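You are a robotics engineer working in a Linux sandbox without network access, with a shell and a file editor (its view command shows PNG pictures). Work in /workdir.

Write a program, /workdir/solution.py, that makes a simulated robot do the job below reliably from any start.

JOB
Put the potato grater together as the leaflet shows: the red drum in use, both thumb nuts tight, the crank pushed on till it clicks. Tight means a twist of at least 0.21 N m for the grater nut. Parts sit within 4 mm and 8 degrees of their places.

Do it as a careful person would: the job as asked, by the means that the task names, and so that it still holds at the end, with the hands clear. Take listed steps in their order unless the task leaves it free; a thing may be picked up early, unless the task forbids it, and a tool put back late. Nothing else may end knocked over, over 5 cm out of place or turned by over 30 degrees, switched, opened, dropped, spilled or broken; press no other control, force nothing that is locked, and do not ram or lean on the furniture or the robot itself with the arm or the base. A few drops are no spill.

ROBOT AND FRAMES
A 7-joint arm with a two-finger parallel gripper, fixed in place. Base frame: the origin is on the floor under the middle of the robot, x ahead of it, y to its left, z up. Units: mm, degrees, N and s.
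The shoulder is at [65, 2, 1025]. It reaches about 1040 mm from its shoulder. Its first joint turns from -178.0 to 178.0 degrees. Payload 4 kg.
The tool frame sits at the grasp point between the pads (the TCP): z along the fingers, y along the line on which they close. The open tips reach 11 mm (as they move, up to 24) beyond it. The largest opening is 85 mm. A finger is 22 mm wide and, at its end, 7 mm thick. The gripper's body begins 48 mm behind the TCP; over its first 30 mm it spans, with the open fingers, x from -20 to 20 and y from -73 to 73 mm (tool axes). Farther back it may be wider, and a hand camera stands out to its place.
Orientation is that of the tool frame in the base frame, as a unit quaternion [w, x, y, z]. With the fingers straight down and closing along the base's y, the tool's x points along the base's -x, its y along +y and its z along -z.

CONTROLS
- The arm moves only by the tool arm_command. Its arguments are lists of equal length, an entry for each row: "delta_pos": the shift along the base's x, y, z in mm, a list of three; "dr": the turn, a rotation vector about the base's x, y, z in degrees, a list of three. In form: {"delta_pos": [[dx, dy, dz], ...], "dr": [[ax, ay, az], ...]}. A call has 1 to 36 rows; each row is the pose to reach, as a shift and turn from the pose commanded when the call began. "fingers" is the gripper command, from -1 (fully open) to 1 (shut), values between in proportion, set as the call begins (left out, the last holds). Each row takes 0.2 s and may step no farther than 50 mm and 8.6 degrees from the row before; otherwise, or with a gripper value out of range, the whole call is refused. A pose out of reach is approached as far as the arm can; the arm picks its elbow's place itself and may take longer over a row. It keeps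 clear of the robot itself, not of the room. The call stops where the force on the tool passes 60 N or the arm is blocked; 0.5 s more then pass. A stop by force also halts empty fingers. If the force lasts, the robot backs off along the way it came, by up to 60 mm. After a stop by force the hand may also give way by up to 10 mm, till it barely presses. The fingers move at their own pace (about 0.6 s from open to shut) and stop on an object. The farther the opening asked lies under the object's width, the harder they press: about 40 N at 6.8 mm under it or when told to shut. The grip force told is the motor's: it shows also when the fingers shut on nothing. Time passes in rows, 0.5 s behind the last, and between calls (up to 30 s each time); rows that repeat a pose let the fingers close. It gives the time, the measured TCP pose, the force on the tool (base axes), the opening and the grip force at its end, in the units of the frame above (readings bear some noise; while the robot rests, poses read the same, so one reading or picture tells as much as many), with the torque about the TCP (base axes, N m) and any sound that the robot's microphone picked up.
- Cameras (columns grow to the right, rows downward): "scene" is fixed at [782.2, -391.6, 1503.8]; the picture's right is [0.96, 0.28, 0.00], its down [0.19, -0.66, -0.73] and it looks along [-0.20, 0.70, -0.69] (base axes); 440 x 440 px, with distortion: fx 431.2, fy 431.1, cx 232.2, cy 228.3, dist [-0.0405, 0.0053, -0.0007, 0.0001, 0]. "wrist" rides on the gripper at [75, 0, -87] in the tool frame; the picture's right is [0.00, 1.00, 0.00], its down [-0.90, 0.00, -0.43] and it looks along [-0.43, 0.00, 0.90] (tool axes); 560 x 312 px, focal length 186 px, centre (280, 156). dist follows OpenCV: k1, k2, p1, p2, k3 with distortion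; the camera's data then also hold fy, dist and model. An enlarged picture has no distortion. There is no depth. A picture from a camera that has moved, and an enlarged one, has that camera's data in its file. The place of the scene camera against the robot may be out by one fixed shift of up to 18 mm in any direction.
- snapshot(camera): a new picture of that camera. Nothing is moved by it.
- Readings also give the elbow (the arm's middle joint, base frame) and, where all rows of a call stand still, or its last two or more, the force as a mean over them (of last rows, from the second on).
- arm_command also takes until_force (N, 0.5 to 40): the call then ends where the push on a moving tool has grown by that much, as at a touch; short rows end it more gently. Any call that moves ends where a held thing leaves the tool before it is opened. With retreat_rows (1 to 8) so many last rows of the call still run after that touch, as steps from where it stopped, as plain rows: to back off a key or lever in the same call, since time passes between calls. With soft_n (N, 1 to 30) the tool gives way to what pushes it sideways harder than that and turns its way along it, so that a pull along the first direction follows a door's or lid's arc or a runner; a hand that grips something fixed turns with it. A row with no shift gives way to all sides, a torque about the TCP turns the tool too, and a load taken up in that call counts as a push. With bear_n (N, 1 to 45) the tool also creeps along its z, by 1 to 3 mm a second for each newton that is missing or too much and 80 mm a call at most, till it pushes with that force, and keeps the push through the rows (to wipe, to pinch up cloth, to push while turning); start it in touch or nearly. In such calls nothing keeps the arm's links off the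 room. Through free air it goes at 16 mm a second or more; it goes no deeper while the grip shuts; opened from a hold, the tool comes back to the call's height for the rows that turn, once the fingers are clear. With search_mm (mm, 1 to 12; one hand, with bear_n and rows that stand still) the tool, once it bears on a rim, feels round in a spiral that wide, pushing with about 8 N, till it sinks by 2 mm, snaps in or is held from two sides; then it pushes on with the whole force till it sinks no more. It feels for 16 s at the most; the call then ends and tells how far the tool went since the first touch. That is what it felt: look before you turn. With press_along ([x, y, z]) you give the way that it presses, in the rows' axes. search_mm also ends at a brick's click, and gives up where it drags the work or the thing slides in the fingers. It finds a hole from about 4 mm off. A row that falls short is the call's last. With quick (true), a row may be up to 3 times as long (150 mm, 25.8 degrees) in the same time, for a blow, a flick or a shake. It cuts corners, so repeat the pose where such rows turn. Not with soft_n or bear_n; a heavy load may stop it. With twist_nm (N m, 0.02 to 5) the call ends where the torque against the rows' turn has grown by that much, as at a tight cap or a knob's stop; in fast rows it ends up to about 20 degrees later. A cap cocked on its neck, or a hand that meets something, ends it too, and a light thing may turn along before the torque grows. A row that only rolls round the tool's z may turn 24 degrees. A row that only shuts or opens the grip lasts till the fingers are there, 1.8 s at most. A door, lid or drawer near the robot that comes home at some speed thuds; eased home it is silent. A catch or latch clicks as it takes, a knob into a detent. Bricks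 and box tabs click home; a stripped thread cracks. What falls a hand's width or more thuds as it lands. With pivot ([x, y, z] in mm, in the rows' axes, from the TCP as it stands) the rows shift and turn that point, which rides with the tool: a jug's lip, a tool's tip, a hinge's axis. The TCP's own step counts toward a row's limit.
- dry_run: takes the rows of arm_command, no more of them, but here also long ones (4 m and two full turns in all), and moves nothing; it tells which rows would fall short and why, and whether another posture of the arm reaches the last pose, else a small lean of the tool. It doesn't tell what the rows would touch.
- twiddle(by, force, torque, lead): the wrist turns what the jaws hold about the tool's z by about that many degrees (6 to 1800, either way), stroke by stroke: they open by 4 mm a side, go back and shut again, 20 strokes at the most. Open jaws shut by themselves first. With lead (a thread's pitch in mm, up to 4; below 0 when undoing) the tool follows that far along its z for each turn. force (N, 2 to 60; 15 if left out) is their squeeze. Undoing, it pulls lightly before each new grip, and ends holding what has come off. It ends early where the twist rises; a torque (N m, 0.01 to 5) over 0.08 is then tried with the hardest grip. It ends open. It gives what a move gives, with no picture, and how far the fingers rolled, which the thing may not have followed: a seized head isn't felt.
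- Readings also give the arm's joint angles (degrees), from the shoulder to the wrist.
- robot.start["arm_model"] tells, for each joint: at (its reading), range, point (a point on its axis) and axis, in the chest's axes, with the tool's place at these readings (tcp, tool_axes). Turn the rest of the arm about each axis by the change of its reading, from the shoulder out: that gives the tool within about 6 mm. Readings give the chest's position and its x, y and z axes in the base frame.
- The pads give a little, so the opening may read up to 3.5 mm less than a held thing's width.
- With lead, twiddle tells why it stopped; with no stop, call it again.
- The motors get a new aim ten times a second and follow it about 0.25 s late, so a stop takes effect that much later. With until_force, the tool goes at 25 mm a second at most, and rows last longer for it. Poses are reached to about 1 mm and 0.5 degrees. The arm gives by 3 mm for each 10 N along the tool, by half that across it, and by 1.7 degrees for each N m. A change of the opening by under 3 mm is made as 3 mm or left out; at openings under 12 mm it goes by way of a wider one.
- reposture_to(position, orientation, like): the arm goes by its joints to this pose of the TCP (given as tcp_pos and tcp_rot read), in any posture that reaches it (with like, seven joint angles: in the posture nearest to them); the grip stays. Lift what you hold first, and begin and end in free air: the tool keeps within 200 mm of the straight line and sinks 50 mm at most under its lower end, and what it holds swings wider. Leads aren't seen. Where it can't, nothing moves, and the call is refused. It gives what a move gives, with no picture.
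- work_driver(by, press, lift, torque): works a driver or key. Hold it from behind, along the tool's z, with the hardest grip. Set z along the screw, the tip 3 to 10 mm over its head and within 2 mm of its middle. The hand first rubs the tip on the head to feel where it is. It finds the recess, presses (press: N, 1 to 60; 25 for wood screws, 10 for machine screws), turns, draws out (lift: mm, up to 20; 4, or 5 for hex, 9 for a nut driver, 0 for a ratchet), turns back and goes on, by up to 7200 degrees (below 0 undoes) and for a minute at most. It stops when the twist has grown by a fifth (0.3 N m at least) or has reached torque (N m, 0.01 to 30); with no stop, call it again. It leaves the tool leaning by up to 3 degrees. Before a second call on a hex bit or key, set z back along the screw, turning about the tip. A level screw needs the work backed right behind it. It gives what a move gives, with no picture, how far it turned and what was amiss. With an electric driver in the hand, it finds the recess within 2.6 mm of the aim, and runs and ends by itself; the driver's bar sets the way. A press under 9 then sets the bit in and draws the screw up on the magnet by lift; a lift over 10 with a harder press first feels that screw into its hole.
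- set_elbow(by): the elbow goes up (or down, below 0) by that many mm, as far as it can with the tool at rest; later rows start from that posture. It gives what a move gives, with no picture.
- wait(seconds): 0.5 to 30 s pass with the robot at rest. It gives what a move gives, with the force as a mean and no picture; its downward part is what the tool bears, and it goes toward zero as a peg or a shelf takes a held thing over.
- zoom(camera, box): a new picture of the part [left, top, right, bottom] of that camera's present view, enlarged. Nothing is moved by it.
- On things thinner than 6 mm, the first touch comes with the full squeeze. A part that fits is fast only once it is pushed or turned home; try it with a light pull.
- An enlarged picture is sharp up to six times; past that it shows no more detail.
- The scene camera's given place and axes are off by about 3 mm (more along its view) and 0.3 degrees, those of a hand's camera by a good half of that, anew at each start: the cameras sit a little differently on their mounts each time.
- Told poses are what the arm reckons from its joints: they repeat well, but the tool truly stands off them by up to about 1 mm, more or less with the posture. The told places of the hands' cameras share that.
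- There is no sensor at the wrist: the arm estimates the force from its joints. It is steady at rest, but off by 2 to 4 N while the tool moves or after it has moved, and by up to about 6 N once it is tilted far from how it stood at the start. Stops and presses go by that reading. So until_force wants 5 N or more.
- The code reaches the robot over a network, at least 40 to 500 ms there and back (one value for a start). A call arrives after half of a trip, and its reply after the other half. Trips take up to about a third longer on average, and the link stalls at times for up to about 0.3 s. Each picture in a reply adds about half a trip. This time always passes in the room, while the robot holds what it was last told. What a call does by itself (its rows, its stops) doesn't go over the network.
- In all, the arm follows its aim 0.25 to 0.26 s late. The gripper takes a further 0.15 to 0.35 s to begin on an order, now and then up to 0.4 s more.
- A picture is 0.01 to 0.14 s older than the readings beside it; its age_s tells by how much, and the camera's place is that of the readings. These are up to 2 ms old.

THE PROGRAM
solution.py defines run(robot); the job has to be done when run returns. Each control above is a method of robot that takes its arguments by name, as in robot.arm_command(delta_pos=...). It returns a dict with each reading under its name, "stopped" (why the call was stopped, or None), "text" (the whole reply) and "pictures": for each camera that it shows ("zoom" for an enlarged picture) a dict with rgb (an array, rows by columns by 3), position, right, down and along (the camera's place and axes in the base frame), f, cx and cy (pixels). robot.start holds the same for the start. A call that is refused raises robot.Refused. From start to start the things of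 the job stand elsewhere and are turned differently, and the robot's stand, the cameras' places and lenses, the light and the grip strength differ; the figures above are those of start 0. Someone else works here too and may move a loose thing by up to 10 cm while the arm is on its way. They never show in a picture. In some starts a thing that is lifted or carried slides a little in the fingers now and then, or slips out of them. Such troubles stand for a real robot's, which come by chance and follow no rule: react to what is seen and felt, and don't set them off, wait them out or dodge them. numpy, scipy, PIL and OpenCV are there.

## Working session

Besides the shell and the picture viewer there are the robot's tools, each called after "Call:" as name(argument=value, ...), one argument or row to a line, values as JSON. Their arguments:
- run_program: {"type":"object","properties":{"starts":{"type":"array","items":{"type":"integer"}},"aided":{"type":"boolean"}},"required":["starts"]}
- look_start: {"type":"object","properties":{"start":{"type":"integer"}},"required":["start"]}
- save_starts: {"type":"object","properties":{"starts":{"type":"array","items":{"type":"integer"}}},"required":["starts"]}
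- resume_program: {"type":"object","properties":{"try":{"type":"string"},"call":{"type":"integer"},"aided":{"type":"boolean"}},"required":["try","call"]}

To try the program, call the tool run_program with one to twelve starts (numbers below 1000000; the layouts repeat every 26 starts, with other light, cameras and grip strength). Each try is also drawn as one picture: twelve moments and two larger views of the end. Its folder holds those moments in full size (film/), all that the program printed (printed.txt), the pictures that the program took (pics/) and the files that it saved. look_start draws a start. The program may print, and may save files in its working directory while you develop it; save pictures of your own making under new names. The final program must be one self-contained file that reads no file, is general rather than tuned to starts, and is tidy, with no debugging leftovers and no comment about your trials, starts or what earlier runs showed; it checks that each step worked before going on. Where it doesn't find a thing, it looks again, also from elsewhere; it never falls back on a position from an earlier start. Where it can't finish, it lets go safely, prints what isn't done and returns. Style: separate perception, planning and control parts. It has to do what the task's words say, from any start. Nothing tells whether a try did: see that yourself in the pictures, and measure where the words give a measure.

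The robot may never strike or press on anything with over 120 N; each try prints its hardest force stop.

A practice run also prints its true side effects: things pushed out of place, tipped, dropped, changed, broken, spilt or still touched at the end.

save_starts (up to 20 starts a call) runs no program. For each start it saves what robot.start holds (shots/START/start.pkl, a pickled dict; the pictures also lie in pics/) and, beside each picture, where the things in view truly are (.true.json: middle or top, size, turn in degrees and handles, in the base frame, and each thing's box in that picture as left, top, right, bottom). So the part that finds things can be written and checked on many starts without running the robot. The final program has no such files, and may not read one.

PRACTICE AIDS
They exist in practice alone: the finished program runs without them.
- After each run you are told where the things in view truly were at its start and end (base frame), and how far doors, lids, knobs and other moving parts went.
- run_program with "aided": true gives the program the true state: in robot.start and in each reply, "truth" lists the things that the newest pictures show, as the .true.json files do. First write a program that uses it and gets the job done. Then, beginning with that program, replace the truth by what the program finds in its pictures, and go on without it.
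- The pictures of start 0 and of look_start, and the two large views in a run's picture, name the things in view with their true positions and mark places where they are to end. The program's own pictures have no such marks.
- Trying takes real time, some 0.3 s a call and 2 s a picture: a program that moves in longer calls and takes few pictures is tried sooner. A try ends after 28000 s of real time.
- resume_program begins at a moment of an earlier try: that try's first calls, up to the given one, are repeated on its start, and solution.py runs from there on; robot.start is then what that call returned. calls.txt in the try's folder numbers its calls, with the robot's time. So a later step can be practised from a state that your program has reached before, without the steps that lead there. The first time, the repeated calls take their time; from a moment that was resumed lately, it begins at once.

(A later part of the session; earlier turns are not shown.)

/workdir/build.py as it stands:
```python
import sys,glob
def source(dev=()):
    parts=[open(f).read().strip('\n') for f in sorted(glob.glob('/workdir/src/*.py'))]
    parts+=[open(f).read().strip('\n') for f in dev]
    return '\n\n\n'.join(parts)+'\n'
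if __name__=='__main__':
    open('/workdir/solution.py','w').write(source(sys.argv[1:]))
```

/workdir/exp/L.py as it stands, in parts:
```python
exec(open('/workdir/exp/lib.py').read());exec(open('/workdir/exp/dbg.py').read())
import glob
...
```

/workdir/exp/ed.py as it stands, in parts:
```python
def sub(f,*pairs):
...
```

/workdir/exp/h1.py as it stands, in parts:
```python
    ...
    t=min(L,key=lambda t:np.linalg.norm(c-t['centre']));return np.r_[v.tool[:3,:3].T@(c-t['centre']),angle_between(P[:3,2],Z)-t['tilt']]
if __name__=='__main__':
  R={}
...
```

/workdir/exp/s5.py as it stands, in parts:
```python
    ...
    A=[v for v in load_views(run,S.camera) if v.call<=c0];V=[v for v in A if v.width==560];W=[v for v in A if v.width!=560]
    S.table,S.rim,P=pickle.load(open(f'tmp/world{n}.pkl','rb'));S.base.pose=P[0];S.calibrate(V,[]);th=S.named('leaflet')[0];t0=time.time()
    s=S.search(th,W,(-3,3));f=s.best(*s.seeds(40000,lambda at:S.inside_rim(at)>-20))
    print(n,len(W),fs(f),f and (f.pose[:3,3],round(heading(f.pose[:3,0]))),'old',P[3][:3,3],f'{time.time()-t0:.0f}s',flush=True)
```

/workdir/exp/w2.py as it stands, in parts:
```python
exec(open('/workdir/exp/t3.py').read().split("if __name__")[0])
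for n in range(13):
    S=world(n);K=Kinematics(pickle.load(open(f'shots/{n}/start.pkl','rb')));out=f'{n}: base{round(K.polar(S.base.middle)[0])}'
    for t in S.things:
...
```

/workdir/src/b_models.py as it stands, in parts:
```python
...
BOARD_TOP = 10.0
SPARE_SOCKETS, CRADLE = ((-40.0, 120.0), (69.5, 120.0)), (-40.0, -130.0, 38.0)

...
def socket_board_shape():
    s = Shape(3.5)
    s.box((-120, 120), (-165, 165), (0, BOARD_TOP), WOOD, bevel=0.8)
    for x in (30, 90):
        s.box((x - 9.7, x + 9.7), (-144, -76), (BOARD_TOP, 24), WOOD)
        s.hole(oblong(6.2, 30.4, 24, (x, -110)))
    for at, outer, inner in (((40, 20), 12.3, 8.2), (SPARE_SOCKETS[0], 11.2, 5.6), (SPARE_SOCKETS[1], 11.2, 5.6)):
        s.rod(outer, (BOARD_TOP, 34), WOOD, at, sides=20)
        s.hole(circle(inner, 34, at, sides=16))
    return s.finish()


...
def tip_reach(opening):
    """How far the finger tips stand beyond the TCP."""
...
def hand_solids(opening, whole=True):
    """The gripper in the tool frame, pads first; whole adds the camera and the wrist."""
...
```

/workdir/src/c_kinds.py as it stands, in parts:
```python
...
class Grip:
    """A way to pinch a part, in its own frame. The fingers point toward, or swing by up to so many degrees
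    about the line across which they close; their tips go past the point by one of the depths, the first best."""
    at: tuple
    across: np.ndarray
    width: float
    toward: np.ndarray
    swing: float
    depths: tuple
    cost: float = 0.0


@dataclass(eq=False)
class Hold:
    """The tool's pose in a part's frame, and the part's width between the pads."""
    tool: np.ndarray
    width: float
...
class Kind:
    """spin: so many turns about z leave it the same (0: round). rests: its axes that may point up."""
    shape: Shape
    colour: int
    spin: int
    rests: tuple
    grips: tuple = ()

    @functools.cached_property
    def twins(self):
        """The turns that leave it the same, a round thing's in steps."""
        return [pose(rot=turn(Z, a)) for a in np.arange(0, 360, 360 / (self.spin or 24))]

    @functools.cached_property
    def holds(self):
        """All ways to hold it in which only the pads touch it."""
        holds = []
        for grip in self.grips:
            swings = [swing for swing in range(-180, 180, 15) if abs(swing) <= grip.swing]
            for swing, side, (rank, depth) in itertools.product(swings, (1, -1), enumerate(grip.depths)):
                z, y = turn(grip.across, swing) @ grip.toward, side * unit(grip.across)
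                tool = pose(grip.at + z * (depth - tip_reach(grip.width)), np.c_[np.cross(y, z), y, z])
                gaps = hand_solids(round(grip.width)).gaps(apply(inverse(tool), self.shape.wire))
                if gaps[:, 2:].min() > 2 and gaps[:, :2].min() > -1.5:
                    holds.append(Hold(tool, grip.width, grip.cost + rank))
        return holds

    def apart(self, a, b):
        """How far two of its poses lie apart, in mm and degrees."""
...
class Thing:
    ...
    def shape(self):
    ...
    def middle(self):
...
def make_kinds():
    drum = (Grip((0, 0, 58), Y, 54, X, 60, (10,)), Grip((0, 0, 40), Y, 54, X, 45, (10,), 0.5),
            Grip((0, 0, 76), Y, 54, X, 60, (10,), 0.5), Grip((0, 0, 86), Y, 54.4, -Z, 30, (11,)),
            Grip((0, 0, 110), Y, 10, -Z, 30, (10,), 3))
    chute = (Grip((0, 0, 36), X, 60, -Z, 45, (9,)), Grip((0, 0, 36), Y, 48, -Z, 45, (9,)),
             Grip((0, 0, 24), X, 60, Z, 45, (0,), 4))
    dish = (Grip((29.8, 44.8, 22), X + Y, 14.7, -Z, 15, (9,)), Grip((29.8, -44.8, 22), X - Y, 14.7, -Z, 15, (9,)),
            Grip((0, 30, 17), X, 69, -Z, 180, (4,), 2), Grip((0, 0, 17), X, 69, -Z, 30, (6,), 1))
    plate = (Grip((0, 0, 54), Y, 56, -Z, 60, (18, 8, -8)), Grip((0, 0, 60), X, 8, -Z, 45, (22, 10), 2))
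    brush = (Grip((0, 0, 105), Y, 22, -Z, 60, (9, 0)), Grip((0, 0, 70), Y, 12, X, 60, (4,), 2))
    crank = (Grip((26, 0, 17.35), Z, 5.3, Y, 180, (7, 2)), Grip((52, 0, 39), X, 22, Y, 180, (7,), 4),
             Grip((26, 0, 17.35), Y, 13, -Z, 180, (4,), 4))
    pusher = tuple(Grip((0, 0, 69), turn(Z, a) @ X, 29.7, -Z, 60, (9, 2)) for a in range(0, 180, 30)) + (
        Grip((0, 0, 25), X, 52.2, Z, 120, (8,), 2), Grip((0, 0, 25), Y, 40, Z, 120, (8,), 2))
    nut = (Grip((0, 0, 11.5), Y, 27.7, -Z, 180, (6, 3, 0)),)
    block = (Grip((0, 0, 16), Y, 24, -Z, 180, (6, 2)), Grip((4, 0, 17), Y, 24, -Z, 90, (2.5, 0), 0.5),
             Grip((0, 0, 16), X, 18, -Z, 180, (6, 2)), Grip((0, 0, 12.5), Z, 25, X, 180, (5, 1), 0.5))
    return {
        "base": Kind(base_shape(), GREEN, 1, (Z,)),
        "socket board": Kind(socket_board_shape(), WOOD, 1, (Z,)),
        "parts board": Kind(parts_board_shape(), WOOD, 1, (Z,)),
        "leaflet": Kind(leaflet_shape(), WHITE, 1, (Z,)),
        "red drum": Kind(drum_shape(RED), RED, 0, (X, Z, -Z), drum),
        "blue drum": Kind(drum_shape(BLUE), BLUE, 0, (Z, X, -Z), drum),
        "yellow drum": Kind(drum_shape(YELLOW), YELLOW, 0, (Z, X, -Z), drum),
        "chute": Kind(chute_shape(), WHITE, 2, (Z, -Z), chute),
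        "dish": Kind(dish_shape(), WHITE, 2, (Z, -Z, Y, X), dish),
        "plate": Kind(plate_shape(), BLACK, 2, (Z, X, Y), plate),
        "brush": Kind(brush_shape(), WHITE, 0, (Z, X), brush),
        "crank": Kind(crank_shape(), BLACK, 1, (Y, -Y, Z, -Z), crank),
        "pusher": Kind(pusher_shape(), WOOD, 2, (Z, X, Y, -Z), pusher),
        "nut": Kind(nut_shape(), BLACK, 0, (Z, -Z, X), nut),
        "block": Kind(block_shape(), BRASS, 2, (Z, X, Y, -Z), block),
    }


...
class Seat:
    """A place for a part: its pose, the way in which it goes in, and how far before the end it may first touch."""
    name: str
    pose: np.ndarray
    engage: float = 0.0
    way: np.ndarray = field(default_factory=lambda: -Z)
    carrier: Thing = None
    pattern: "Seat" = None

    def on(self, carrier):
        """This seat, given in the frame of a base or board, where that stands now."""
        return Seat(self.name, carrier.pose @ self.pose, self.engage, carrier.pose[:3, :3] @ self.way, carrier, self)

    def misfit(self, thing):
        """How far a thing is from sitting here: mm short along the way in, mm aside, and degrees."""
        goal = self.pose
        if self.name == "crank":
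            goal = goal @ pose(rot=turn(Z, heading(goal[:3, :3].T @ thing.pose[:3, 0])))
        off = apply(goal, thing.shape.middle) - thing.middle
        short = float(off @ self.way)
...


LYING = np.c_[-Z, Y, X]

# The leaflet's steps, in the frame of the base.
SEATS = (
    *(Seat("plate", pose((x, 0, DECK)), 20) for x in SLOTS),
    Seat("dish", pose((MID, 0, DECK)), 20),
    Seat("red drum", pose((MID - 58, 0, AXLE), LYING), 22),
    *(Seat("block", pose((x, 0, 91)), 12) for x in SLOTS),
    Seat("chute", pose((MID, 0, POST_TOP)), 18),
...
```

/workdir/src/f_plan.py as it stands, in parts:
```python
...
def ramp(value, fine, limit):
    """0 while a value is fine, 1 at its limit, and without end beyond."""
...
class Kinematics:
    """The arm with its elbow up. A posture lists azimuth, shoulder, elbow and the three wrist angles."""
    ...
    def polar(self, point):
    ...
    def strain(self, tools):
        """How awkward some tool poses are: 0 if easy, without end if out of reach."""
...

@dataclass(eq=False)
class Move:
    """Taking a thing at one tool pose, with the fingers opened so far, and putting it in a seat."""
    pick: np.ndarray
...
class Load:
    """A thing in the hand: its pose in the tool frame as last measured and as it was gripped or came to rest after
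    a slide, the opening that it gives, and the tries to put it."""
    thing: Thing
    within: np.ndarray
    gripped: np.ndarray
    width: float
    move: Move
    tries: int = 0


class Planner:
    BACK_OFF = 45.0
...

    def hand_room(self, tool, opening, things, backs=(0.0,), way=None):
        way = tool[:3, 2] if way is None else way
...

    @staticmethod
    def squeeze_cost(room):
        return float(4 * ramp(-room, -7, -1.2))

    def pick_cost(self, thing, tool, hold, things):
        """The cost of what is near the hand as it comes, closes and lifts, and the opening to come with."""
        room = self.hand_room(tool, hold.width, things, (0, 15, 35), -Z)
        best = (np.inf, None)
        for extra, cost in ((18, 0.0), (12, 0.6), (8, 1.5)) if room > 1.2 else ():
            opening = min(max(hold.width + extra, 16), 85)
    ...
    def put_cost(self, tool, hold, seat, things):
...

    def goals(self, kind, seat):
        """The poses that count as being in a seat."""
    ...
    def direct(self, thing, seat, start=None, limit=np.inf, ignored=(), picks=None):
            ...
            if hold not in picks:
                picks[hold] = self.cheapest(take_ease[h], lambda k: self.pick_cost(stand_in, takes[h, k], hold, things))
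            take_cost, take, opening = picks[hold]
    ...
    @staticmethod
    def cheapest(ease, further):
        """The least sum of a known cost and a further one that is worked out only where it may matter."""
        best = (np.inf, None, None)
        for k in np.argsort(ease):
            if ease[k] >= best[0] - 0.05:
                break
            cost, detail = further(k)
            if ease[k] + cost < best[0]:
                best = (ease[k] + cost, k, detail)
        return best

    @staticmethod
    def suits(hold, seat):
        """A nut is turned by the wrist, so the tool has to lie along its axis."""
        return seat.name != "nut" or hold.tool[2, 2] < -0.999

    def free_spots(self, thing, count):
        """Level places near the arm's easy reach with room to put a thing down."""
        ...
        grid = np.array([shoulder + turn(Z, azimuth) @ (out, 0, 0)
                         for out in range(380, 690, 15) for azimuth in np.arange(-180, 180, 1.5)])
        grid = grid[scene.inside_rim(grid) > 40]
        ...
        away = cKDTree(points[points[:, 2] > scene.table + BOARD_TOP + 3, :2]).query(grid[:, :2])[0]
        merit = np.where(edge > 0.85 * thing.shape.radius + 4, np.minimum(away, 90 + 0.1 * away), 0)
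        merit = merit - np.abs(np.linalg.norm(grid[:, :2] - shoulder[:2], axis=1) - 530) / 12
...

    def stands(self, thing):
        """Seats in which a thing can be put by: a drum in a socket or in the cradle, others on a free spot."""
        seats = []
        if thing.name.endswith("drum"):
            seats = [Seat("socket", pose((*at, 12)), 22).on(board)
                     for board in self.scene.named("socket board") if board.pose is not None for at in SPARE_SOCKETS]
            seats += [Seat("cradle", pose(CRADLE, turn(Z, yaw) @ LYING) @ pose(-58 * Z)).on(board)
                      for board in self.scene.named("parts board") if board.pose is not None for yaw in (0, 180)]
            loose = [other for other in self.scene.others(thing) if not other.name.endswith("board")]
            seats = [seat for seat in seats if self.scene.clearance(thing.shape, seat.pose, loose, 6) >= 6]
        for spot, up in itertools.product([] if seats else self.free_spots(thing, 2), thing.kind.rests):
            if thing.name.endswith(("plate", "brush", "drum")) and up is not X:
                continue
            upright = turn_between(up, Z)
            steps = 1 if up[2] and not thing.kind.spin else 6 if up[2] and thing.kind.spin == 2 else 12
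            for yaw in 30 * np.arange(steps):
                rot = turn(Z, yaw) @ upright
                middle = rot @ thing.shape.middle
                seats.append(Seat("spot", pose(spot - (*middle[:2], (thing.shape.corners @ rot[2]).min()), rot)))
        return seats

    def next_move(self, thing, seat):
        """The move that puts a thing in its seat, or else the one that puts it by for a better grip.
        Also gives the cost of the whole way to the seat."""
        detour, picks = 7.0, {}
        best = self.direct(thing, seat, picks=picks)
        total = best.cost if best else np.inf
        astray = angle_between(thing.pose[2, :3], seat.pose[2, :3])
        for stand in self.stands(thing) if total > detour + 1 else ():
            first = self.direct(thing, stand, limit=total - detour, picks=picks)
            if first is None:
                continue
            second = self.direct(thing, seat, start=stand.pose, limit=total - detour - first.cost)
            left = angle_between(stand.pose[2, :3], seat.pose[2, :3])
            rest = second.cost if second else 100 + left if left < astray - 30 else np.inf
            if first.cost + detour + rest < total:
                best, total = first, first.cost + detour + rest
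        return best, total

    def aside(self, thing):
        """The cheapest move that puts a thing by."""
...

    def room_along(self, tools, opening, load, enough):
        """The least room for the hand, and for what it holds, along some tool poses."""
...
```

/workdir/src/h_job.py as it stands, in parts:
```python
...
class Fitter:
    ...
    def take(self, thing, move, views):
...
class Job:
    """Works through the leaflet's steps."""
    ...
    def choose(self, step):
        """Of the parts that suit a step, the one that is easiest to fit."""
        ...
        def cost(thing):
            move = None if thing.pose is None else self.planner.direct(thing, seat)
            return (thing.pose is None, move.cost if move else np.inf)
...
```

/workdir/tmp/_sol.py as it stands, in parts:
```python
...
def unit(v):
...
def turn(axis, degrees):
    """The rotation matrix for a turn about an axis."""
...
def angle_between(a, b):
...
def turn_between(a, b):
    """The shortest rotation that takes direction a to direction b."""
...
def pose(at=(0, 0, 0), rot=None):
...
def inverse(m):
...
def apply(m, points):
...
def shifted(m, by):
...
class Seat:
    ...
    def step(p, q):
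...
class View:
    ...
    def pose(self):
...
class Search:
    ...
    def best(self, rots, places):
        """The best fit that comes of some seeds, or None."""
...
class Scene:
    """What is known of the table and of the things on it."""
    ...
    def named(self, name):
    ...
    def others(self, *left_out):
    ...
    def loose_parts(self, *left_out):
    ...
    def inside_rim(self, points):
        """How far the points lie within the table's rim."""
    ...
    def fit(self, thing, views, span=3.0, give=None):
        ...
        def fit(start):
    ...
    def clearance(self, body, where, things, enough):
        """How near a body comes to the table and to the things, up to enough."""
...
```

```bash
cd /workdir && cp -r src src_v1 && cat exp/ed.py && cat > /tmp/e1.py <<'EOF'
import sys; sys.path.insert(0,'/workdir/exp')
from ed import sub
sub('src/c_kinds.py',
'''    about the line across which they close; their tips go past the point by one of the depths, the first best."""''',
'''    about the line across which they close; their tips go past the point by one of the depths, the first best.
    The point may lie up to aside mm off the middle of the pads."""''',
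'''    depths: tuple
    cost: float = 0.0
''','''    depths: tuple
    cost: float = 0.0
    aside: float = 8.0
''',
'''    width: float
    cost: float


@dataclass
class Kind:''','''    width: float
    cost: float

    @functools.cached_property
    def outline(self):
        """A fixed number of the hand's outermost points."""
        return apply(self.tool, np.resize(hand_solids(round(self.width)).corners, (72, 3)))


@dataclass
class Kind:''',
'''            swings = [swing for swing in range(-180, 180, 15) if abs(swing) <= grip.swing]
            for swing, side, (rank, depth) in itertools.product(swings, (1, -1), enumerate(grip.depths)):
                z, y = turn(grip.across, swing) @ grip.toward, side * unit(grip.across)
                tool = pose(grip.at + z * (depth - tip_reach(grip.width)), np.c_[np.cross(y, z), y, z])
                gaps = hand_solids(round(grip.width)).gaps(apply(inverse(tool), self.shape.wire))
                if gaps[:, 2:].min() > 2 and gaps[:, :2].min() > -1.5:
                    holds.append(Hold(tool, grip.width, grip.cost + rank))
''','''            swings = [swing for swing in range(-165, 181, 15) if abs(swing) <= grip.swing]
            asides = [aside for aside in (0, -4, 4, -8, 8) if abs(aside) <= grip.aside]
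            for swing, side, aside, (rank, depth) in itertools.product(swings, (1, -1), asides, enumerate(grip.depths)):
                z, y = turn(grip.across, swing) @ grip.toward, side * unit(grip.across)
                tool = pose(grip.at, np.c_[np.cross(y, z), y, z]) @ pose((aside, 0, depth - tip_reach(grip.width)))
                gaps = hand_solids(round(grip.width)).gaps(apply(inverse(tool), self.shape.wire))
                if gaps[:, 2:].min() > 2 and gaps[:, :2].min() > -1.5:
                    holds.append(Hold(tool, grip.width, grip.cost + rank + aside ** 2 / 16))
''')
s=open('src/c_kinds.py').read()
a=s.index('    drum = (Grip'); b=s.index('    return {\n        "base"')
s=s[:a]+'''    drum = (Grip((0, 0, 58), Y, 54, X, 75, (10,), 0, 0), Grip((0, 0, 40), Y, 54, X, 75, (10,), 0.5, 0),
            Grip((0, 0, 76), Y, 54, X, 75, (10,), 0.5, 0), Grip((0, 0, 86), Y, 54.4, -Z, 30, (11,), 0, 0),
            Grip((0, 0, 30), Y, 54.4, Z, 30, (11,), 1, 0), Grip((0, 0, 110), Y, 10, -Z, 30, (10,), 3, 0))
    chute = (Grip((0, 0, 36), X, 60, -Z, 90, (9, -6), 0, 0), Grip((0, 0, 36), Y, 48, -Z, 90, (9, -6), 0, 0),
             Grip((0, 18, 24), X, 60, Z, 180, (0,), 4, 0), Grip((22, 0, 24), Y, 48, Z, 180, (0,), 4, 0),
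             Grip((0, 60, 2), X, 28, -Y, 180, (8, 2), 5, 0))
    dish = (Grip((29.8, 44.8, 22), X + Y, 14.7, -Z, 15, (9,), 0, 0), Grip((29.8, -44.8, 22), X - Y, 14.7, -Z, 15, (9,), 0, 0),
            Grip((0, 30, 17), X, 69, -Z, 180, (4,), 2, 4), Grip((0, 0, 17), X, 69, -Z, 180, (6, -4), 1, 4),
            Grip((33.4, 25, 22), X, 2.6, -Z, 60, (8,), 4, 0), Grip((33.4, -25, 22), X, 2.6, -Z, 60, (8,), 4, 0),
            Grip((0, 48.4, 22), Y, 2.6, -Z, 45, (8,), 4, 0))
    plate = (Grip((0, 0, 54), Y, 56, -Z, 60, (18, 8), 0, 0), Grip((0, 0, 45), Y, 56, -Z, 180, (2, -2, -6), 3),
             Grip((0, 0, 60), X, 8, -Z, 45, (22, 10), 2, 0), Grip((0, 0, 42), X, 8, -Z, 180, (4, -8), 3, 4))
    brush = (Grip((0, 0, 105), Y, 22, -Z, 90, (9, 3, 0)), Grip((0, 0, 70), Y, 12, X, 75, (4, 1), 2))
    crank = (Grip((26, 0, 17.35), Z, 5.3, Y, 180, (7, 2), 0, 4), Grip((52, 0, 39), X, 22, Y, 180, (7, 2), 4, 4),
             Grip((52, 0, 39), Y, 22, X, 180, (7, 2), 4, 4), Grip((26, 0, 17.35), Y, 13, -Z, 180, (4, 0), 4, 4),
             Grip((0, 0, 10), Y, 22, -Z, 180, (6, 2), 5, 4))
    pusher = tuple(Grip((0, 0, 69), turn(Z, a) @ X, 29.7, -Z, 90, (9, 2), 0, 0) for a in range(0, 180, 30)) + (
        Grip((0, 0, 25), X, 52.2, Z, 180, (8, -2), 2, 0), Grip((0, 0, 25), Y, 40, Z, 180, (8, -2), 2, 0))
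    nut = (Grip((0, 0, 11.5), Y, 27.7, X, 90, (6, 3, 0)),)
    block = (Grip((0, 0, 16), Y, 24, -Z, 180, (6, 2, -1)), Grip((0, 0, 16), X, 18, -Z, 180, (6, 2, -1)),
             Grip((0, 0, 12.5), Z, 25, X, 180, (5, 1), 0.5))
'''+s[b:]
s=s.replace('''    carrier: Thing = None
    pattern: "Seat" = None
''','''    cost: float = 0.0
    carrier: Thing = None
    pattern: "Seat" = None
''').replace("carrier.pose[:3, :3] @ self.way, carrier, self)","carrier.pose[:3, :3] @ self.way, self.cost, carrier, self)")
s=s.replace('''# The leaflet's steps''','''# Where parts can be put by, in the frames of the boards.
STANDS = (
    *(("socket board", "plate", Seat("slot", pose((x, -110, BOARD_TOP)), 14)) for x in SPARE_SLOTS),
    *(("socket board", "drum", Seat("socket", pose((*at, 12)), 22)) for at in SPARE_SOCKETS),
    ("socket board", "brush", Seat("socket", pose((*SPARE_BRUSH_SOCKET, BOARD_TOP)), 24)),
    *(("parts board", "drum", Seat("cradle", pose(CRADLE, turn(Z, yaw) @ LYING) @ pose(-58 * Z))) for yaw in (0, 180)),
)

# The leaflet's steps''')
open('src/c_kinds.py','w').write(s)
sub('src/b_models.py','''SPARE_SOCKETS, CRADLE = ((-40.0, 120.0), (69.5, 120.0)), (-40.0, -130.0, 38.0)''',
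'''SPARE_SLOTS, SPARE_SOCKETS, SPARE_BRUSH_SOCKET = (30.0, 90.0), ((-40.0, 120.0), (69.5, 120.0)), (40.0, 20.0)
CRADLE = (-40.0, -130.0, 38.0)''','    for x in (30, 90):','    for x in SPARE_SLOTS:','(((40, 20), 12.3, 8.2)','((SPARE_BRUSH_SOCKET, 12.3, 8.2)')
EOF
python3 /tmp/e1.py && cat > /tmp/t.py <<'EOF'
exec(open('/workdir/exp/lib.py').read())
for w in (3,8,28,54,69,85): print(len(hand_solids(w).corners))
for n,k in make_kinds().items():
    t=time.time(); print(n,len(k.holds),round(time.time()-t,1))
EOF
python3 /tmp/t.py
```

```text
def sub(f,*pairs):
    s=open(f).read()
    for a,b in zip(pairs[::2],pairs[1::2]):
        assert s.count(a)==1,(s.count(a),a)
        s=s.replace(a,b)
    open(f,'w').write(s)
43
43
47
47
47
43
base 0 0.0
socket board 0 0.0
parts board 0 0.0
leaflet 0 0.0
red drum 74 0.0
blue drum 74 0.0
yellow drum 74 0.0
chute 224 0.1
dish 370 0.2
plate 892 0.2
brush 534 0.4
crank 920 0.8
pusher 420 0.2
nut 390 0.1
block 1920 0.5
```

```bash
cd /workdir && sed -i 's/(72, 3)/(48, 3)/' src/c_kinds.py && cat > /tmp/e2.py <<'EOF'
import sys; sys.path.insert(0,'/workdir/exp')
from ed import sub
s=open('src/f_plan.py').read()
a=s.index('class Planner:'); b=s.index('    def hand_room(')
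s=s[:a]+'''class Ways:
    """The ways in which a thing can get to one of some seats, being put by on stands where that helps.
    Costs are first reckoned from the arm's reach alone. What is in the hand's way is looked at only along the
    way that seems best, till that stays the best."""

    DETOUR = 7.0

    def __init__(self, planner, thing, seats, stands=(), held=None, ignored=()):
        kind, self.planner = thing.kind, planner
        self.things = planner.scene.others(thing, *ignored)
        self.holds = [held] * bool(held) + (kind.holds if stands or not held else [])
        self.finals, self.ends = len(seats), [*seats, *stands]
        self.starts = [Thing(thing.name, kind, where) for where in (thing.pose, *(stand.pose for stand in stands))]
        self.goals = [planner.goals(kind, end) for end in self.ends]
        tools, outlines = np.array([hold.tool for hold in self.holds]), np.array([hold.outline for hold in self.holds])
        self.put_ease = [planner.ease(goals, tools, outlines, end) + extras for end, (goals, extras) in zip(self.ends, self.goals)]
        first = np.zeros((len(tools), 1)) if held else planner.ease(thing.pose @ kind.twins, tools, outlines)
        self.take_ease = [first, *self.put_ease[self.finals:]]
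        self.take = np.array([ease.min(1) for ease in self.take_ease]) + [hold.cost for hold in self.holds]
        self.put = np.array([ease.min(1) + end.cost for ease, end in zip(self.put_ease, self.ends)])
        self.takes, self.puts = {}, {}
        if held:
            self.take[1:, 0] = self.take[0, 1:] = np.inf
            self.takes[0, 0] = None, held.width

    def likeliest(self):
        """The cost and the legs (start, hold, end) of the way that seems best."""
        rest = np.where(np.arange(len(self.ends)) < self.finals, 0, np.inf)
        for _ in range(3 if len(self.starts) > 1 else 0):
            rest[self.finals:] = self.DETOUR + (self.take[1:] + (self.put + rest[:, None]).min(0)).min(1)
        onward = (self.put + rest[:, None]).min(0)
        cost, start, legs = (self.take[0] + onward).min(), 0, []
        while np.isfinite(cost) and (start > 0 or not legs):
            hold = (self.take[start] + onward).argmin()
            legs.append((start, hold, (self.put[:, hold] + rest).argmin()))
            start = legs[-1][2] - self.finals + 1
        return cost, legs

    def check_take(self, start, h):
        if (start, h) not in self.takes:
            thing, hold = self.starts[start], self.holds[h]
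            tools = thing.pose @ thing.kind.twins @ hold.tool
            cost, k, opening = cheapest(self.take_ease[start][h], lambda k: self.planner.pick_cost(thing, tools[k], hold, self.things))
            self.take[start, h], self.takes[start, h] = cost + hold.cost, (tools[k or 0], opening)
        return self.take[start, h]

    def check_put(self, end, h):
        if (end, h) not in self.puts:
            seat, hold, goals = self.ends[end], self.holds[h], self.goals[end][0]
            cost, k, _ = cheapest(self.put_ease[end][h], lambda k: (self.planner.put_cost(goals[k] @ hold.tool, hold, seat, self.things), None))
            self.put[end, h], self.puts[end, h] = cost + seat.cost, goals[k or 0]
        return self.put[end, h]

    def first_move(self, limit=np.inf):
        """The first move of the best way, with the cost of the whole way, if that is under the limit."""
        move = None
        for tried in range(4000):
            cost, legs = self.likeliest()
            if cost >= limit - (0.1 + 0.01 * tried if move else 0):
                break
            cost = self.DETOUR * (len(legs) - 1)
            for start, hold, end in legs[:1] + legs[:0:-1]:
                cost += self.check_take(start, hold) if cost < limit else 0
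                cost += self.check_put(end, hold) if cost < limit else 0
            if cost < limit:
                (_, hold, end), limit = legs[0], cost
                move = Move(*self.takes[0, hold], self.holds[hold], self.ends[end], self.puts[end, hold], cost)
        return move


class Planner:
    BACK_OFF = 45.0
    RELEASE = 8.0
    TALLEST = 150.0

    def __init__(self, scene, kinematics):
        self.scene, self.kinematics = scene, kinematics

    def ease(self, poses, tools, outlines, seat=None):
        """The cost of each hold on a thing in each of some poses, minding only the arm's reach and the table."""
        lean = np.degrees(np.arccos(np.clip(-tools[:, :3, 2] @ poses[:, 2, :3].T, -1, 1)))
        costs = (10 if seat and seat.engage else 6) * (lean / 66) ** 2 + 20 * ramp(lean, 60, 82)
        costs[(outlines @ poses[:, 2, :3].T).min(1) + poses[:, 2, 3] < self.scene.table + 1.2] = np.inf
        if seat and seat.name == "nut":
            costs[(tools[:, 2, 2] > -0.995) | (np.linalg.norm(tools[:, :2, 3], axis=1) > 2.5)] = np.inf
        holds, twins = np.nonzero(np.isfinite(costs))
        if len(holds):
            at = poses[twins] @ tools[holds]
            costs[holds, twins] += self.kinematics.strain(at) + 0.3 * self.kinematics.strain(at @ pose(-self.BACK_OFF * Z))
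        return costs

'''+s[b:]
a=s.index('    def goals(self'); b=s.index('    def free_spots(')
s=s[:a]+'''    @staticmethod
    def goals(kind, seat):
        """The poses that count as being in a seat, and what each costs."""
        if seat.name == "crank":
            angles = np.arange(-90, 91, 15)
            return np.array([seat.pose @ pose(rot=turn(Z, a)) for a in angles]), np.abs(angles) / 90
        return seat.pose @ kind.twins, 0.0

'''+s[b:]
a=s.index('    def stands(self'); b=s.index('    def room_along(')
s=s[:a]+'''    def stands(self, thing):
        """Seats in which a thing can be put by: those that the boards have for it, and free spots."""
        scene = self.scene
        loose = [other for other in scene.others(thing) if not other.name.endswith("board")]
        seats = [seat.on(board) for name, part, seat in STANDS if thing.name.endswith(part)
                 for board in scene.named(name) if board.pose is not None]
        seats = [seat for seat in seats if scene.clearance(thing.shape, seat.pose, loose, 6) >= 6]
        for spot, up in itertools.product(self.free_spots(thing, 2), thing.kind.rests):
            upright = turn_between(up, Z)
            slender = np.ptp(thing.shape.corners @ up) > 80
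            steps = 0 if slender else 1 if up[2] and not thing.kind.spin else 6 if up[2] and thing.kind.spin == 2 else 12
            rolls = not up[2] and not thing.kind.spin
            for yaw in 30 * np.arange(steps):
                rot = turn(Z, yaw) @ upright
                under = (*(rot @ thing.shape.middle)[:2], (thing.shape.corners @ up).min())
                seats.append(Seat("spot", pose(spot - under, rot), cost=5.0 * rolls))
        return seats

    def next_move(self, thing, seat, held=None, ignored=()):
        """The move that puts a thing in its seat, or else the one that puts it by for a better grip."""
        move = Ways(self, thing, [seat], (), held, ignored).first_move()
        if move and move.cost < Ways.DETOUR + 1:
            return move
        return Ways(self, thing, [seat], self.stands(thing), held, ignored).first_move(move.cost if move else np.inf) or move

    def aside(self, thing, held=None):
        """The cheapest move that puts a thing by."""
        stands = self.stands(thing)
        return Ways(self, thing, stands, (), held).first_move() if stands else None

    def onward(self, load):
        """The move for a load: as planned, or planned anew if it has shifted or does not go in."""
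        thing, move, hold = load.thing, load.move, Hold(inverse(load.within), load.width, 0)
        mm, degrees = thing.kind.apart(load.within, inverse(move.hold.tool))
        seat = move.seat.pattern.on(move.seat.carrier) if move.seat.carrier else move.seat
        if load.tries < 3 and mm < 3 and degrees < 5 and np.allclose(seat.pose, move.seat.pose):
            return move
        if load.tries < 3 and load.step:
            move = self.next_move(thing, load.step.on(self.scene.base), hold)
            if move:
                return move
        return self.aside(thing, hold)

    def in_the_way(self, thing, seat, move):
        """The loose parts that lean on a thing, lie where it is to go, or make it much harder to fit."""
        scene = self.scene

        def gap(other, *poses):
            raised = Thing(other.name, other.kind, shifted(other.pose, 300 * Z))
            return min(scene.clearance(thing.shape, shifted(where, 300 * Z), [raised], 150) for where in poses)

        near = [other for other in scene.loose_parts(thing) if gap(other, thing.pose, seat.pose) < 150]
        found = [other for other in near if gap(other, seat.pose, shifted(seat.pose, -25 * seat.way)) < 3
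                 or (gap(other, thing.pose) < 3 and other.tilt > max(8, thing.tilt))]
        if near and not found and (move is None or move.cost > 14):
            free = self.next_move(thing, seat, ignored=near)
            if free and (move is None or free.cost < move.cost - 12):
                direct = Ways(self, thing, [seat], ignored=near).first_move() or free
                tools = [free.pick, direct.goal @ direct.hold.tool]
                found = [other for other in near if min(self.hand_room(tool, free.opening, [other], (0, 25, 50)) for tool in tools) < 4]
        return found

'''+s[b:]
s=s.replace('''@dataclass(eq=False)
class Move:
    """Taking a thing at one tool pose, with the fingers opened so far, and putting it in a seat."""''','''def cheapest(ease, further):
    """The least sum of a known cost and a further one that is worked out only where it may matter."""
    best = (np.inf, None, None)
    for k in np.argsort(ease):
        if ease[k] >= best[0] - 0.05:
            break
        cost, detail = further(k)
        if ease[k] + cost < best[0]:
            best = (ease[k] + cost, k, detail)
    return best


@dataclass(eq=False)
class Move:
    """Taking a thing at one tool pose, with the fingers opened so far, and putting it in a seat."""''').replace("self.cheapest(","cheapest(")
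s=s.replace('''a slide, the opening that it gives, and the tries to put it."""''','''a slide, the opening that it gives, the step that it is for, if any, and the tries to put it."""''').replace('''    move: Move
    tries''','''    move: Move
    step: Seat
    tries''')
open('src/f_plan.py','w').write(s)
sub('src/c_kinds.py','''        return [pose(rot=turn(Z, a)) for a in np.arange(0, 360, 360 / (self.spin or 24))]''','''        return np.array([pose(rot=turn(Z, a)) for a in np.arange(0, 360, 360 / (self.spin or 24))])''')
EOF
python3 /tmp/e2.py && cat > exp/t3.py <<'EOF'
exec(open('/workdir/exp/lib.py').read());exec(open('/workdir/exp/dbg.py').read())
def world(n):
    S=Scene();S.table,S.rim,P=pickle.load(open(f'tmp/world{n}.pkl','rb'))
    for t,p in zip(S.things,P):
        if p is not None: S.put(t,p)
    return S
def solve(S,P,th,seat):
    out=''
    for k in range(6):
        t=time.time();m=P.next_move(th,seat);moved=False
        for o in P.in_the_way(th,seat,m):
            a=P.aside(o);out+=f' <{o.name} in way: {a and a.seat.name}>'
            if a: S.put(o,a.goal);moved=True;break
        if moved: continue
        if m is None: return out+f' **{th.name} NONE**[{time.time()-t:.0f}s]',False
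        put=m.goal@m.hold.tool
        out+=f' {th.name[:3]}{"" if m.seat is seat else ">"+m.seat.name}({m.cost:.0f},{angle_between(m.pick[:3,2],-Z):.0f},{angle_between(put[:3,2],-Z):.0f})'+(f'[{time.time()-t:.0f}s]' if time.time()-t>3 else '')
        S.put(th,m.goal)
        if m.seat is seat: return out,True
    return out+' **LOOP**',False
if __name__=='__main__':
  for n in map(int,sys.argv[1:]):
    S=world(n);K=Kinematics(pickle.load(open(f'shots/{n}/start.pkl','rb')));P=Planner(S,K);t0=time.time();out=f'{n}:'
    if len(sys.argv)==2: print([apply(inverse(S.named('socket board')[0].pose),t.pose[:3,3]) for t in S.named('plate')+S.named('brush')])
    for s0 in SEATS:
        seat=s0.on(S.base);th=Job.choose(type('J',(),dict(scene=S,planner=P)),s0)
        if th.pose is None: out+=' MISSING';continue
        out+=solve(S,P,th,seat)[0]
        S.put(th,seat.pose);S.fitted[s0]=th
    print(out,f'{time.time()-t0:.0f}s')
EOF
python3 - <<'EOF'
import sys; sys.path.insert(0,'/workdir/exp')
from ed import sub
sub('/workdir/src/h_job.py','move = None if thing.pose is None else self.planner.direct(thing, seat)','move = None if thing.pose is None else Ways(self.planner, thing, [seat]).first_move()')
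EOF
python3 exp/t3.py 0; (python3 exp/t3.py 1 2 3 4 5 6 > tmp/a.txt & python3 exp/t3.py 7 8 9 10 11 12 > tmp/b.txt; wait; cat tmp/a.txt tmp/b.txt)
```

```text
[array([  90.01, -109.84,   10.96]), array([  30.21, -109.86,   10.99]), array([40.26, 19.97, 11.18])]
0: pla(0,0,0) pla(0,0,0) dis(1,1,0) red(1,14,15) blo>spot(23,2,0) blo(15,60,30) blo>spot(15,18,15) blo(4,0,0) chu(2,15,15) nut(0,3,0) nut>spot(16,43,45) nut(1,0,0) <blue drum in way: socket> cra(6,2,0) pus(1,1,15) bru(0,0,0) blu(0,0,0) yel(0,1,0) 14s
1: pla(0,0,0) pla(0,0,0) dis(2,0,0) red(2,20,15) blo(4,14,0) blo(4,17,0) chu(1,15,15) nut>spot(11,16,30) nut(1,0,0) nut>spot(14,2,45) nut(0,0,0) cra(10,33,0) pus(0,1,0) bru(0,1,0) blu(0,0,0) yel(0,0,0) 7s
2: pla(1,15,15) pla(2,15,15) dis(2,0,0) red(1,15,15) blo(4,2,0) blo>spot(21,44,45) blo(4,0,0) chu(0,0,0) nut(0,2,0) nut>spot(10,14,15) nut(1,0,0) cra(5,0,0) pus(0,1,0) bru(0,7,0) blu(1,0,0) yel(14,32,60) 8s
3: pla(0,0,0) pla(0,0,0) dis(1,1,0) red(1,15,15) blo(4,1,0) blo(4,4,0) chu(0,0,0) nut>spot(13,13,45) nut(0,0,0) nut>spot(9,14,15) nut(0,0,0) cra(3,1,30) pus(0,0,0) bru(0,0,0) blu(0,0,0) yel>cradle(19,15,0) yel(12,45,45) 6s
4: pla(1,15,15) pla(1,15,15) dis(2,0,0) red(1,16,15) blo(4,3,0) blo(9,14,15) chu(1,0,0) nut(1,1,0) nut>spot(12,28,30) nut(0,0,0) <blue drum in way: socket> cra(5,0,0) pus(0,1,0) bru(0,0,0) blu(0,0,0) yel(10,60,30) 9s
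5: pla(0,0,0) pla(3,0,0) dis(1,0,0) red(1,14,15) blo(4,1,0) blo(4,4,0) chu(0,0,0) nut(0,4,0) nut>spot(16,24,45) nut(1,0,0) cra(4,2,15) pus(0,1,0) bru(0,4,0) blu(0,1,0) yel(0,1,0) 6s
6: pla(0,0,0) <yellow drum in way: None> pla(8,0,0) dis(1,0,0) red(1,16,15) blo(4,9,0) blo(6,26,15) chu(1,15,15) nut(0,4,0) nut>spot(12,28,30) nut(1,0,0) <yellow drum in way: cradle> cra(5,2,0) pus(0,1,0) <blue drum in way: socket> bru(0,6,0) blu(0,0,0) yel>socket(18,30,60) yel(0,0,0) 8s
7: pla(0,0,0) pla(0,0,0) dis(1,1,0) red(1,14,15) blo(4,1,0) blo(5,18,0) chu(1,15,15) nut>spot(9,13,15) nut(0,0,0) nut>spot(18,44,45) nut(0,0,0) cra(5,1,0) pus(0,0,0) bru(0,6,0) blu(0,1,0) yel(9,45,45) 6s
8: pla(0,0,0) pla(0,1,0) dis(1,1,0) red(1,15,15) blo(6,2,0) blo>spot(30,2,0) blo>spot(22,30,60) blo(4,0,0) chu(1,15,15) nut>spot(10,20,15) nut(0,0,0) nut>spot(12,25,30) nut(0,0,0) cra(4,15,15) pus(0,1,0) bru(0,2,0) blu(0,0,0) yel(13,41,60) 11s
9: pla(1,15,15) pla(1,15,15) dis(1,0,0) red(1,16,15) blo(7,40,15) blo>spot(16,14,45) blo(4,0,0) chu(0,0,0) nut(0,3,0) nut>spot(10,12,15) nut(0,0,0) cra(3,1,30) pus(0,1,0) bru(0,0,0) blu(0,0,0) yel>spot(20,0,0) yel(8,61,30) 7s
10: pla(0,0,0) pla(1,15,15) dis(2,15,0) red(1,16,15) blo(4,2,0) blo(4,7,0) chu(0,0,0) nut(2,2,0) nut>spot(12,15,30) nut(0,0,0) cra(4,13,15) pus(0,1,0) bru(0,1,0) blu(0,0,0) yel(0,0,0) 5s
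11: pla(0,0,0) pla(1,1,0) dis(2,4,0) red(1,17,15) blo(4,9,0) blo(6,13,15) chu(0,0,0) nut(3,5,0) nut>spot(26,26,60) nut(1,0,0) cra(4,5,30) <blue drum in way: cradle> pus(0,1,0) bru(0,1,0) blu(17,33,60) yel(0,1,0) 6s
12: pla(0,0,0) pla(0,0,0) **dish NONE**[0s] red(2,14,15) blo>spot(21,43,45) blo(4,0,0) blo>spot(35,8,0) blo>spot(21,30,60) blo(4,0,0) chu(1,15,15) nut>spot(12,24,30) nut(1,0,0) nut>spot(12,27,30) nut(1,0,0) cra(4,12,15) pus(0,1,0) bru(0,1,0) blu(11,33,60) yel(7,61,30) 12s
```

```bash
cd /workdir && sed -i 's/pose((x, -110, BOARD_TOP))/pose((x, -110, BOARD_TOP + 1))/; s/pose((\*SPARE_BRUSH_SOCKET, BOARD_TOP))/pose((*SPARE_BRUSH_SOCKET, BOARD_TOP + 1))/' src/c_kinds.py && cat > /tmp/t.py <<'EOF'
exec(open('/workdir/exp/t3.py').read().split("if __name__")[0])
for n,name,k in ((6,'yellow drum',1),(12,'dish',2)):
    S=world(n);K=Kinematics(pickle.load(open(f'shots/{n}/start.pkl','rb')));P=Planner(S,K)
    for s0 in SEATS[:k]:
        th=Job.choose(type('J',(),dict(scene=S,planner=P)),s0);S.put(th,s0.on(S.base).pose);S.fitted[s0]=th
    th=S.named(name)[0];st=P.stands(th);print(name,[(s.name,s.pose[:3,3].round(),s.pose[2,:3].round()) for s in st][::6],len(st),P.free_spots(th,2))
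    W=Ways(P,th,[SEATS[2].on(S.base)],st)
    print('takes',np.isfinite(W.take[0]).sum(), 'puts',np.isfinite(W.put).sum(1))
    ok=[h for h in range(len(W.holds)) if np.isfinite(W.take[0,h]) and np.isfinite(W.check_take(0,h))];print(len(ok),[(W.holds[h].width,round(angle_between(W.takes[0,h][0][:3,2],-Z)),int(np.isfinite(W.put[1:,h]).sum())) for h in ok][:30])
EOF
python3 /tmp/t.py
```

```text
yellow drum [] 0 []
takes 54 puts [37]
28 [(54, 25, 0), (54, 25, 0), (54, 6, 0), (54, 6, 0), (54, 9, 0), (54, 14, 0), (54, 25, 0), (54, 21, 0), (54, 14, 0), (54, 6, 0), (54, 76, 0), (54, 39, 0), (54, 25, 0), (54, 25, 0), (54, 6, 0), (54, 6, 0), (54, 9, 0), (54, 9, 0), (54, 24, 0), (54, 25, 0), (54.4, 24, 0), (54.4, 24, 0), (54.4, 24, 0), (54.4, 24, 0), (10, 25, 0), (10, 25, 0), (10, 25, 0), (10, 25, 0)]
dish [('spot', array([530., 381., 741.]), array([0., 0., 1.])), ('spot', array([530., 381., 771.]), array([ 0.,  0., -1.])), ('spot', array([545., 381., 776.]), array([1., 0., 0.])), ('spot', array([515., 381., 776.]), array([1., 0., 0.])), ('spot', array([515., 505., 741.]), array([0., 0., 1.])), ('spot', array([515., 505., 771.]), array([ 0.,  0., -1.])), ('spot', array([530., 505., 776.]), array([1., 0., 0.])), ('spot', array([500., 505., 776.]), array([1., 0., 0.]))] 48 [array([530.07, 380.64, 741.11]), array([514.91, 505.24, 741.11])]
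takes 89 puts [189 177 179 183 177  87 136 108 115 115 108  51  86   6   0   0  11  13   2   0   0   0   0   4  12 184 182 179 185 131 106 115 115 115 115  83  62  13   0   0   9  12
   0   0   0   0   0   0   8]
81 [(69, 14, 12), (69, 14, 12), (69, 14, 12), (69, 14, 10), (69, 14, 10), (69, 14, 10), (69, 29, 10), (69, 29, 10), (69, 29, 10), (69, 44, 8), (69, 44, 8), (69, 44, 0), (69, 31, 11), (69, 31, 11), (69, 31, 11), (69, 16, 10), (69, 16, 10), (69, 16, 10), (69, 14, 12), (69, 3, 12), (69, 3, 12), (69, 3, 12), (69, 3, 12), (69, 3, 12), (69, 3, 12), (69, 14, 12), (69, 14, 12), (69, 14, 12), (69, 14, 12), (69, 14, 12)]
```

```bash
cd /workdir && cat > /tmp/e3.py <<'EOF'
import sys; sys.path.insert(0,'/workdir/exp')
from ed import sub
sub('src/c_kinds.py','''rests: its axes that may point up."""''','''rests: its axes that may point up.
    topples: whether it falls over when stood on a level top with its z upright."""''',
'''    grips: tuple = ()
''','''    grips: tuple = ()
    topples: bool = False
''',
'(X, Z, -Z), drum)','(X, Z, -Z), drum, True)','BLUE, 0, (Z, X, -Z), drum)','BLUE, 0, (Z, X, -Z), drum, True)','YELLOW, 0, (Z, X, -Z), drum)','YELLOW, 0, (Z, X, -Z), drum, True)',
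'(Z, X, Y), plate)','(Z, X, Y), plate, True)','(Z, X), brush)','(Z, X), brush, True)','-Z), crank)','-Z), crank, True)')
s=open('src/f_plan.py').read()
a=s.index('        merit = np.where(edge >'); b=s.index('    def next_move(')
s=s[:a]+'''        size = min(thing.shape.radius, 45)
        merit = np.where(edge > 0.85 * size + 4, np.minimum(away, 90 + 0.1 * away), 0)
        merit = merit - np.abs(np.linalg.norm(grid[:, :2] - shoulder[:2], axis=1) - 530) / 12
        spots = []
        while len(spots) < count and merit.max() > size:
            spots.append(grid[merit.argmax()])
            merit[np.linalg.norm(grid - spots[-1], axis=1) < 90] = 0
        return spots

    def stands(self, thing):
        """Seats in which a thing can be put by: those that the boards have for it, and free spots."""
        scene, kind = self.scene, thing.kind
        seats = [seat.on(board) for name, part, seat in STANDS if thing.name.endswith(part)
                 for board in scene.named(name) if board.pose is not None]
        for spot, up in itertools.product(self.free_spots(thing, 3), kind.rests):
            steps = 12 if not up[2] else 0 if kind.topples else 6 if kind.spin else 1
            rolls = not up[2] and not kind.spin
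            for yaw in 30 * np.arange(steps):
                rot = turn(Z, yaw) @ turn_between(up, Z)
                under = (*(rot @ kind.shape.middle)[:2], (kind.shape.corners @ up).min())
                seats.append(Seat("spot", pose(spot - under, rot), cost=5.0 * rolls))
        return [seat for seat in seats
                if scene.clearance(kind.shape, shifted(seat.pose, 6 * Z), scene.others(thing, seat.carrier), 6) > 5]

'''+s[b:]
s=s.replace("for out in range(380, 690, 15)","for out in range(350, 720, 15)")
open('src/f_plan.py','w').write(s)
EOF
python3 /tmp/e3.py; cat > exp/t4.py <<'EOF'
# Monte Carlo: random rest poses near the boards; count planning failures
exec(open('/workdir/exp/t3.py').read().split("if __name__")[0])
rng=np.random.default_rng(int(sys.argv[1]));N=int(sys.argv[2]);names=sys.argv[3:]
res={}
for it in range(N):
    n=rng.integers(0,13);S=world(n);K=Kinematics(pickle.load(open(f'shots/{n}/start.pkl','rb')));P=Planner(S,K)
    if it==0: KINDS={t.name:t.kind for t in S.things}
    for t in S.things: t.kind=KINDS[t.name]
    k=rng.choice([i for i,s in enumerate(SEATS) if not names or s.name.split()[-1] in names])
    for s0 in SEATS[:k]:
        th=[t for t in S.named(s0.name) if t not in S.fitted.values()][0];S.put(th,s0.on(S.base).pose);S.fitted[s0]=th
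    th=[t for t in S.named(SEATS[k].name) if t not in S.fitted.values()][0]
    if th.pose is None: continue
    home=th.middle.copy()
    for _ in range(500):
        ups=[u for u in th.kind.rests if not(th.kind.topples and u[2])]
        up=ups[rng.integers(len(ups))];rot=turn(Z,rng.uniform(0,360))@turn_between(up,Z)
        at=home+np.r_[rng.normal(size=2)*70,0];at[2]=S.table
        for b in S.others():
            if b.name.endswith('board') and (b.shape.high[:2]-np.abs(apply(inverse(b.pose),at)[:2])).min()>0: at[2]+=10
        M=pose(at-(*(rot@th.shape.middle)[:2],(th.shape.corners@up).min()),rot)
        if S.inside_rim(at[None])[0]>20 and K.polar(at)[0]<880 and S.clearance(th.shape,shifted(M,2*Z),S.others(th),2)>1.5: break
    else: continue
    S.put(th,M);t=time.time();o,ok=solve(S,P,th,SEATS[k].on(S.base))
    res.setdefault(th.name,[]).append(ok)
    if not ok or time.time()-t>15 or o.count('(')>3:
        print(n,k,th.name,'up',up,'r',round(K.polar(at)[0]),'h',round(at[2]-S.table),o,flush=True)
        if not ok: pickle.dump((n,k,M),open(f'tmp/fail_{sys.argv[1]}_{it}.pkl','wb'));print('   ->',it)
print({k:(sum(v),len(v)) for k,v in res.items()})
EOF
python3 exp/t3.py 6 12; (timeout 500 python3 exp/t4.py 1 110 > tmp/a.txt & timeout 500 python3 exp/t4.py 2 110 > tmp/b.txt; wait; cat tmp/a.txt tmp/b.txt)
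```

```text
6: pla(0,0,0) <yellow drum in way: spot> pla(0,0,0) dis(1,0,0) red(1,14,15) blo(4,9,0) blo(6,26,15) chu(1,15,15) nut(0,4,0) nut>spot(12,28,30) nut(0,0,0) cra(5,2,0) pus(0,1,0) <blue drum in way: socket> bru(0,6,0) blu(0,0,0) yel(9,60,30) 8s
12: pla(0,0,0) pla(0,0,0) dis>spot(33,31,60) dis>spot(16,45,45) dis(1,0,0) red(2,14,15) blo>spot(21,43,45) blo(4,0,0) blo>spot(35,8,0)[3s] blo>spot(21,30,60) blo(4,0,0) chu(1,15,15) nut>spot(12,24,30) nut(1,0,0) nut>spot(12,27,30) nut(1,0,0) cra(4,12,15) pus(0,1,0) bru(0,1,0) blu(11,33,60) yel(7,61,30) 16s
3 1 plate up [0. 1. 0.] r 261 h 0  **plate NONE**[1s]
   -> 18
1 0 plate up [0. 1. 0.] r 259 h 0  **plate NONE**[1s]
   -> 21
3 13 yellow drum up [1. 0. 0.] r 794 h 0  **yellow drum NONE**[0s]
   -> 26
0 1 plate up [0. 1. 0.] r 519 h 0  **plate NONE**[1s]
   -> 35
0 1 plate up [0. 1. 0.] r 508 h 10  **plate NONE**[1s]
   -> 36
10 11 brush up [1. 0. 0.] r 552 h 10  <yellow drum in way: socket> <yellow drum in way: socket> <yellow drum in way: socket> <yellow drum in way: socket> <yellow drum in way: socket> <yellow drum in way: socket> **LOOP**
   -> 39
12 0 plate up [0. 1. 0.] r 318 h 10  <plate in way: slot> <plate in way: slot> <plate in way: slot> <plate in way: slot> <plate in way: slot> <plate in way: slot> **LOOP**
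   -> 56
7 10 pusher up [-0. -0. -1.] r 623 h 10  <blue drum in way: socket> <blue drum in way: socket> <blue drum in way: socket> <blue drum in way: socket> <blue drum in way: socket> <blue drum in way: socket> **LOOP**
   -> 65
3 0 plate up [0. 1. 0.] r 253 h 10  **plate NONE**[1s]
   -> 73
{'nut': (12, 12), 'blue drum': (11, 11), 'plate': (9, 15), 'crank': (9, 9), 'chute': (7, 7), 'red drum': (6, 6), 'pusher': (9, 10), 'block': (13, 13), 'brush': (9, 10), 'dish': (7, 7), 'yellow drum': (9, 10)}
11 0 plate up [0. 1. 0.] r 360 h 10  **plate NONE**[1s]
   -> 1
10 6 chute up [-0. -0. -1.] r 531 h 0  **chute NONE**[0s]
   -> 11
1 6 chute up [-0. -0. -1.] r 742 h 10  **chute NONE**[0s]
   -> 12
6 0 plate up [0. 1. 0.] r 312 h 0  **plate NONE**[1s]
   -> 17
1 1 plate up [0. 1. 0.] r 309 h 10  <dish in way: spot> **plate NONE**[1s]
   -> 21
7 6 chute up [-0. -0. -1.] r 735 h 10  **chute NONE**[0s]
   -> 26
5 11 brush up [1. 0. 0.] r 574 h 10  <yellow drum in way: socket> <yellow drum in way: socket> <yellow drum in way: socket> <yellow drum in way: socket> <yellow drum in way: socket> <yellow drum in way: socket> **LOOP**
   -> 67
5 0 plate up [0. 1. 0.] r 363 h 10  **plate NONE**[1s]
   -> 73
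0 1 plate up [0. 1. 0.] r 537 h 10  **plate NONE**[1s]
   -> 94
5 6 chute up [-0. -0. -1.] r 692 h 0  **chute NONE**[0s]
   -> 96
8 2 dish up [1. 0. 0.] r 485 h 10  **dish NONE**[1s]
   -> 102
{'red drum': (10, 10), 'plate': (8, 13), 'blue drum': (13, 13), 'block': (20, 20), 'nut': (18, 18), 'pusher': (8, 8), 'dish': (5, 6), 'chute': (1, 5), 'brush': (3, 4), 'yellow drum': (6, 6), 'crank': (7, 7)}
```

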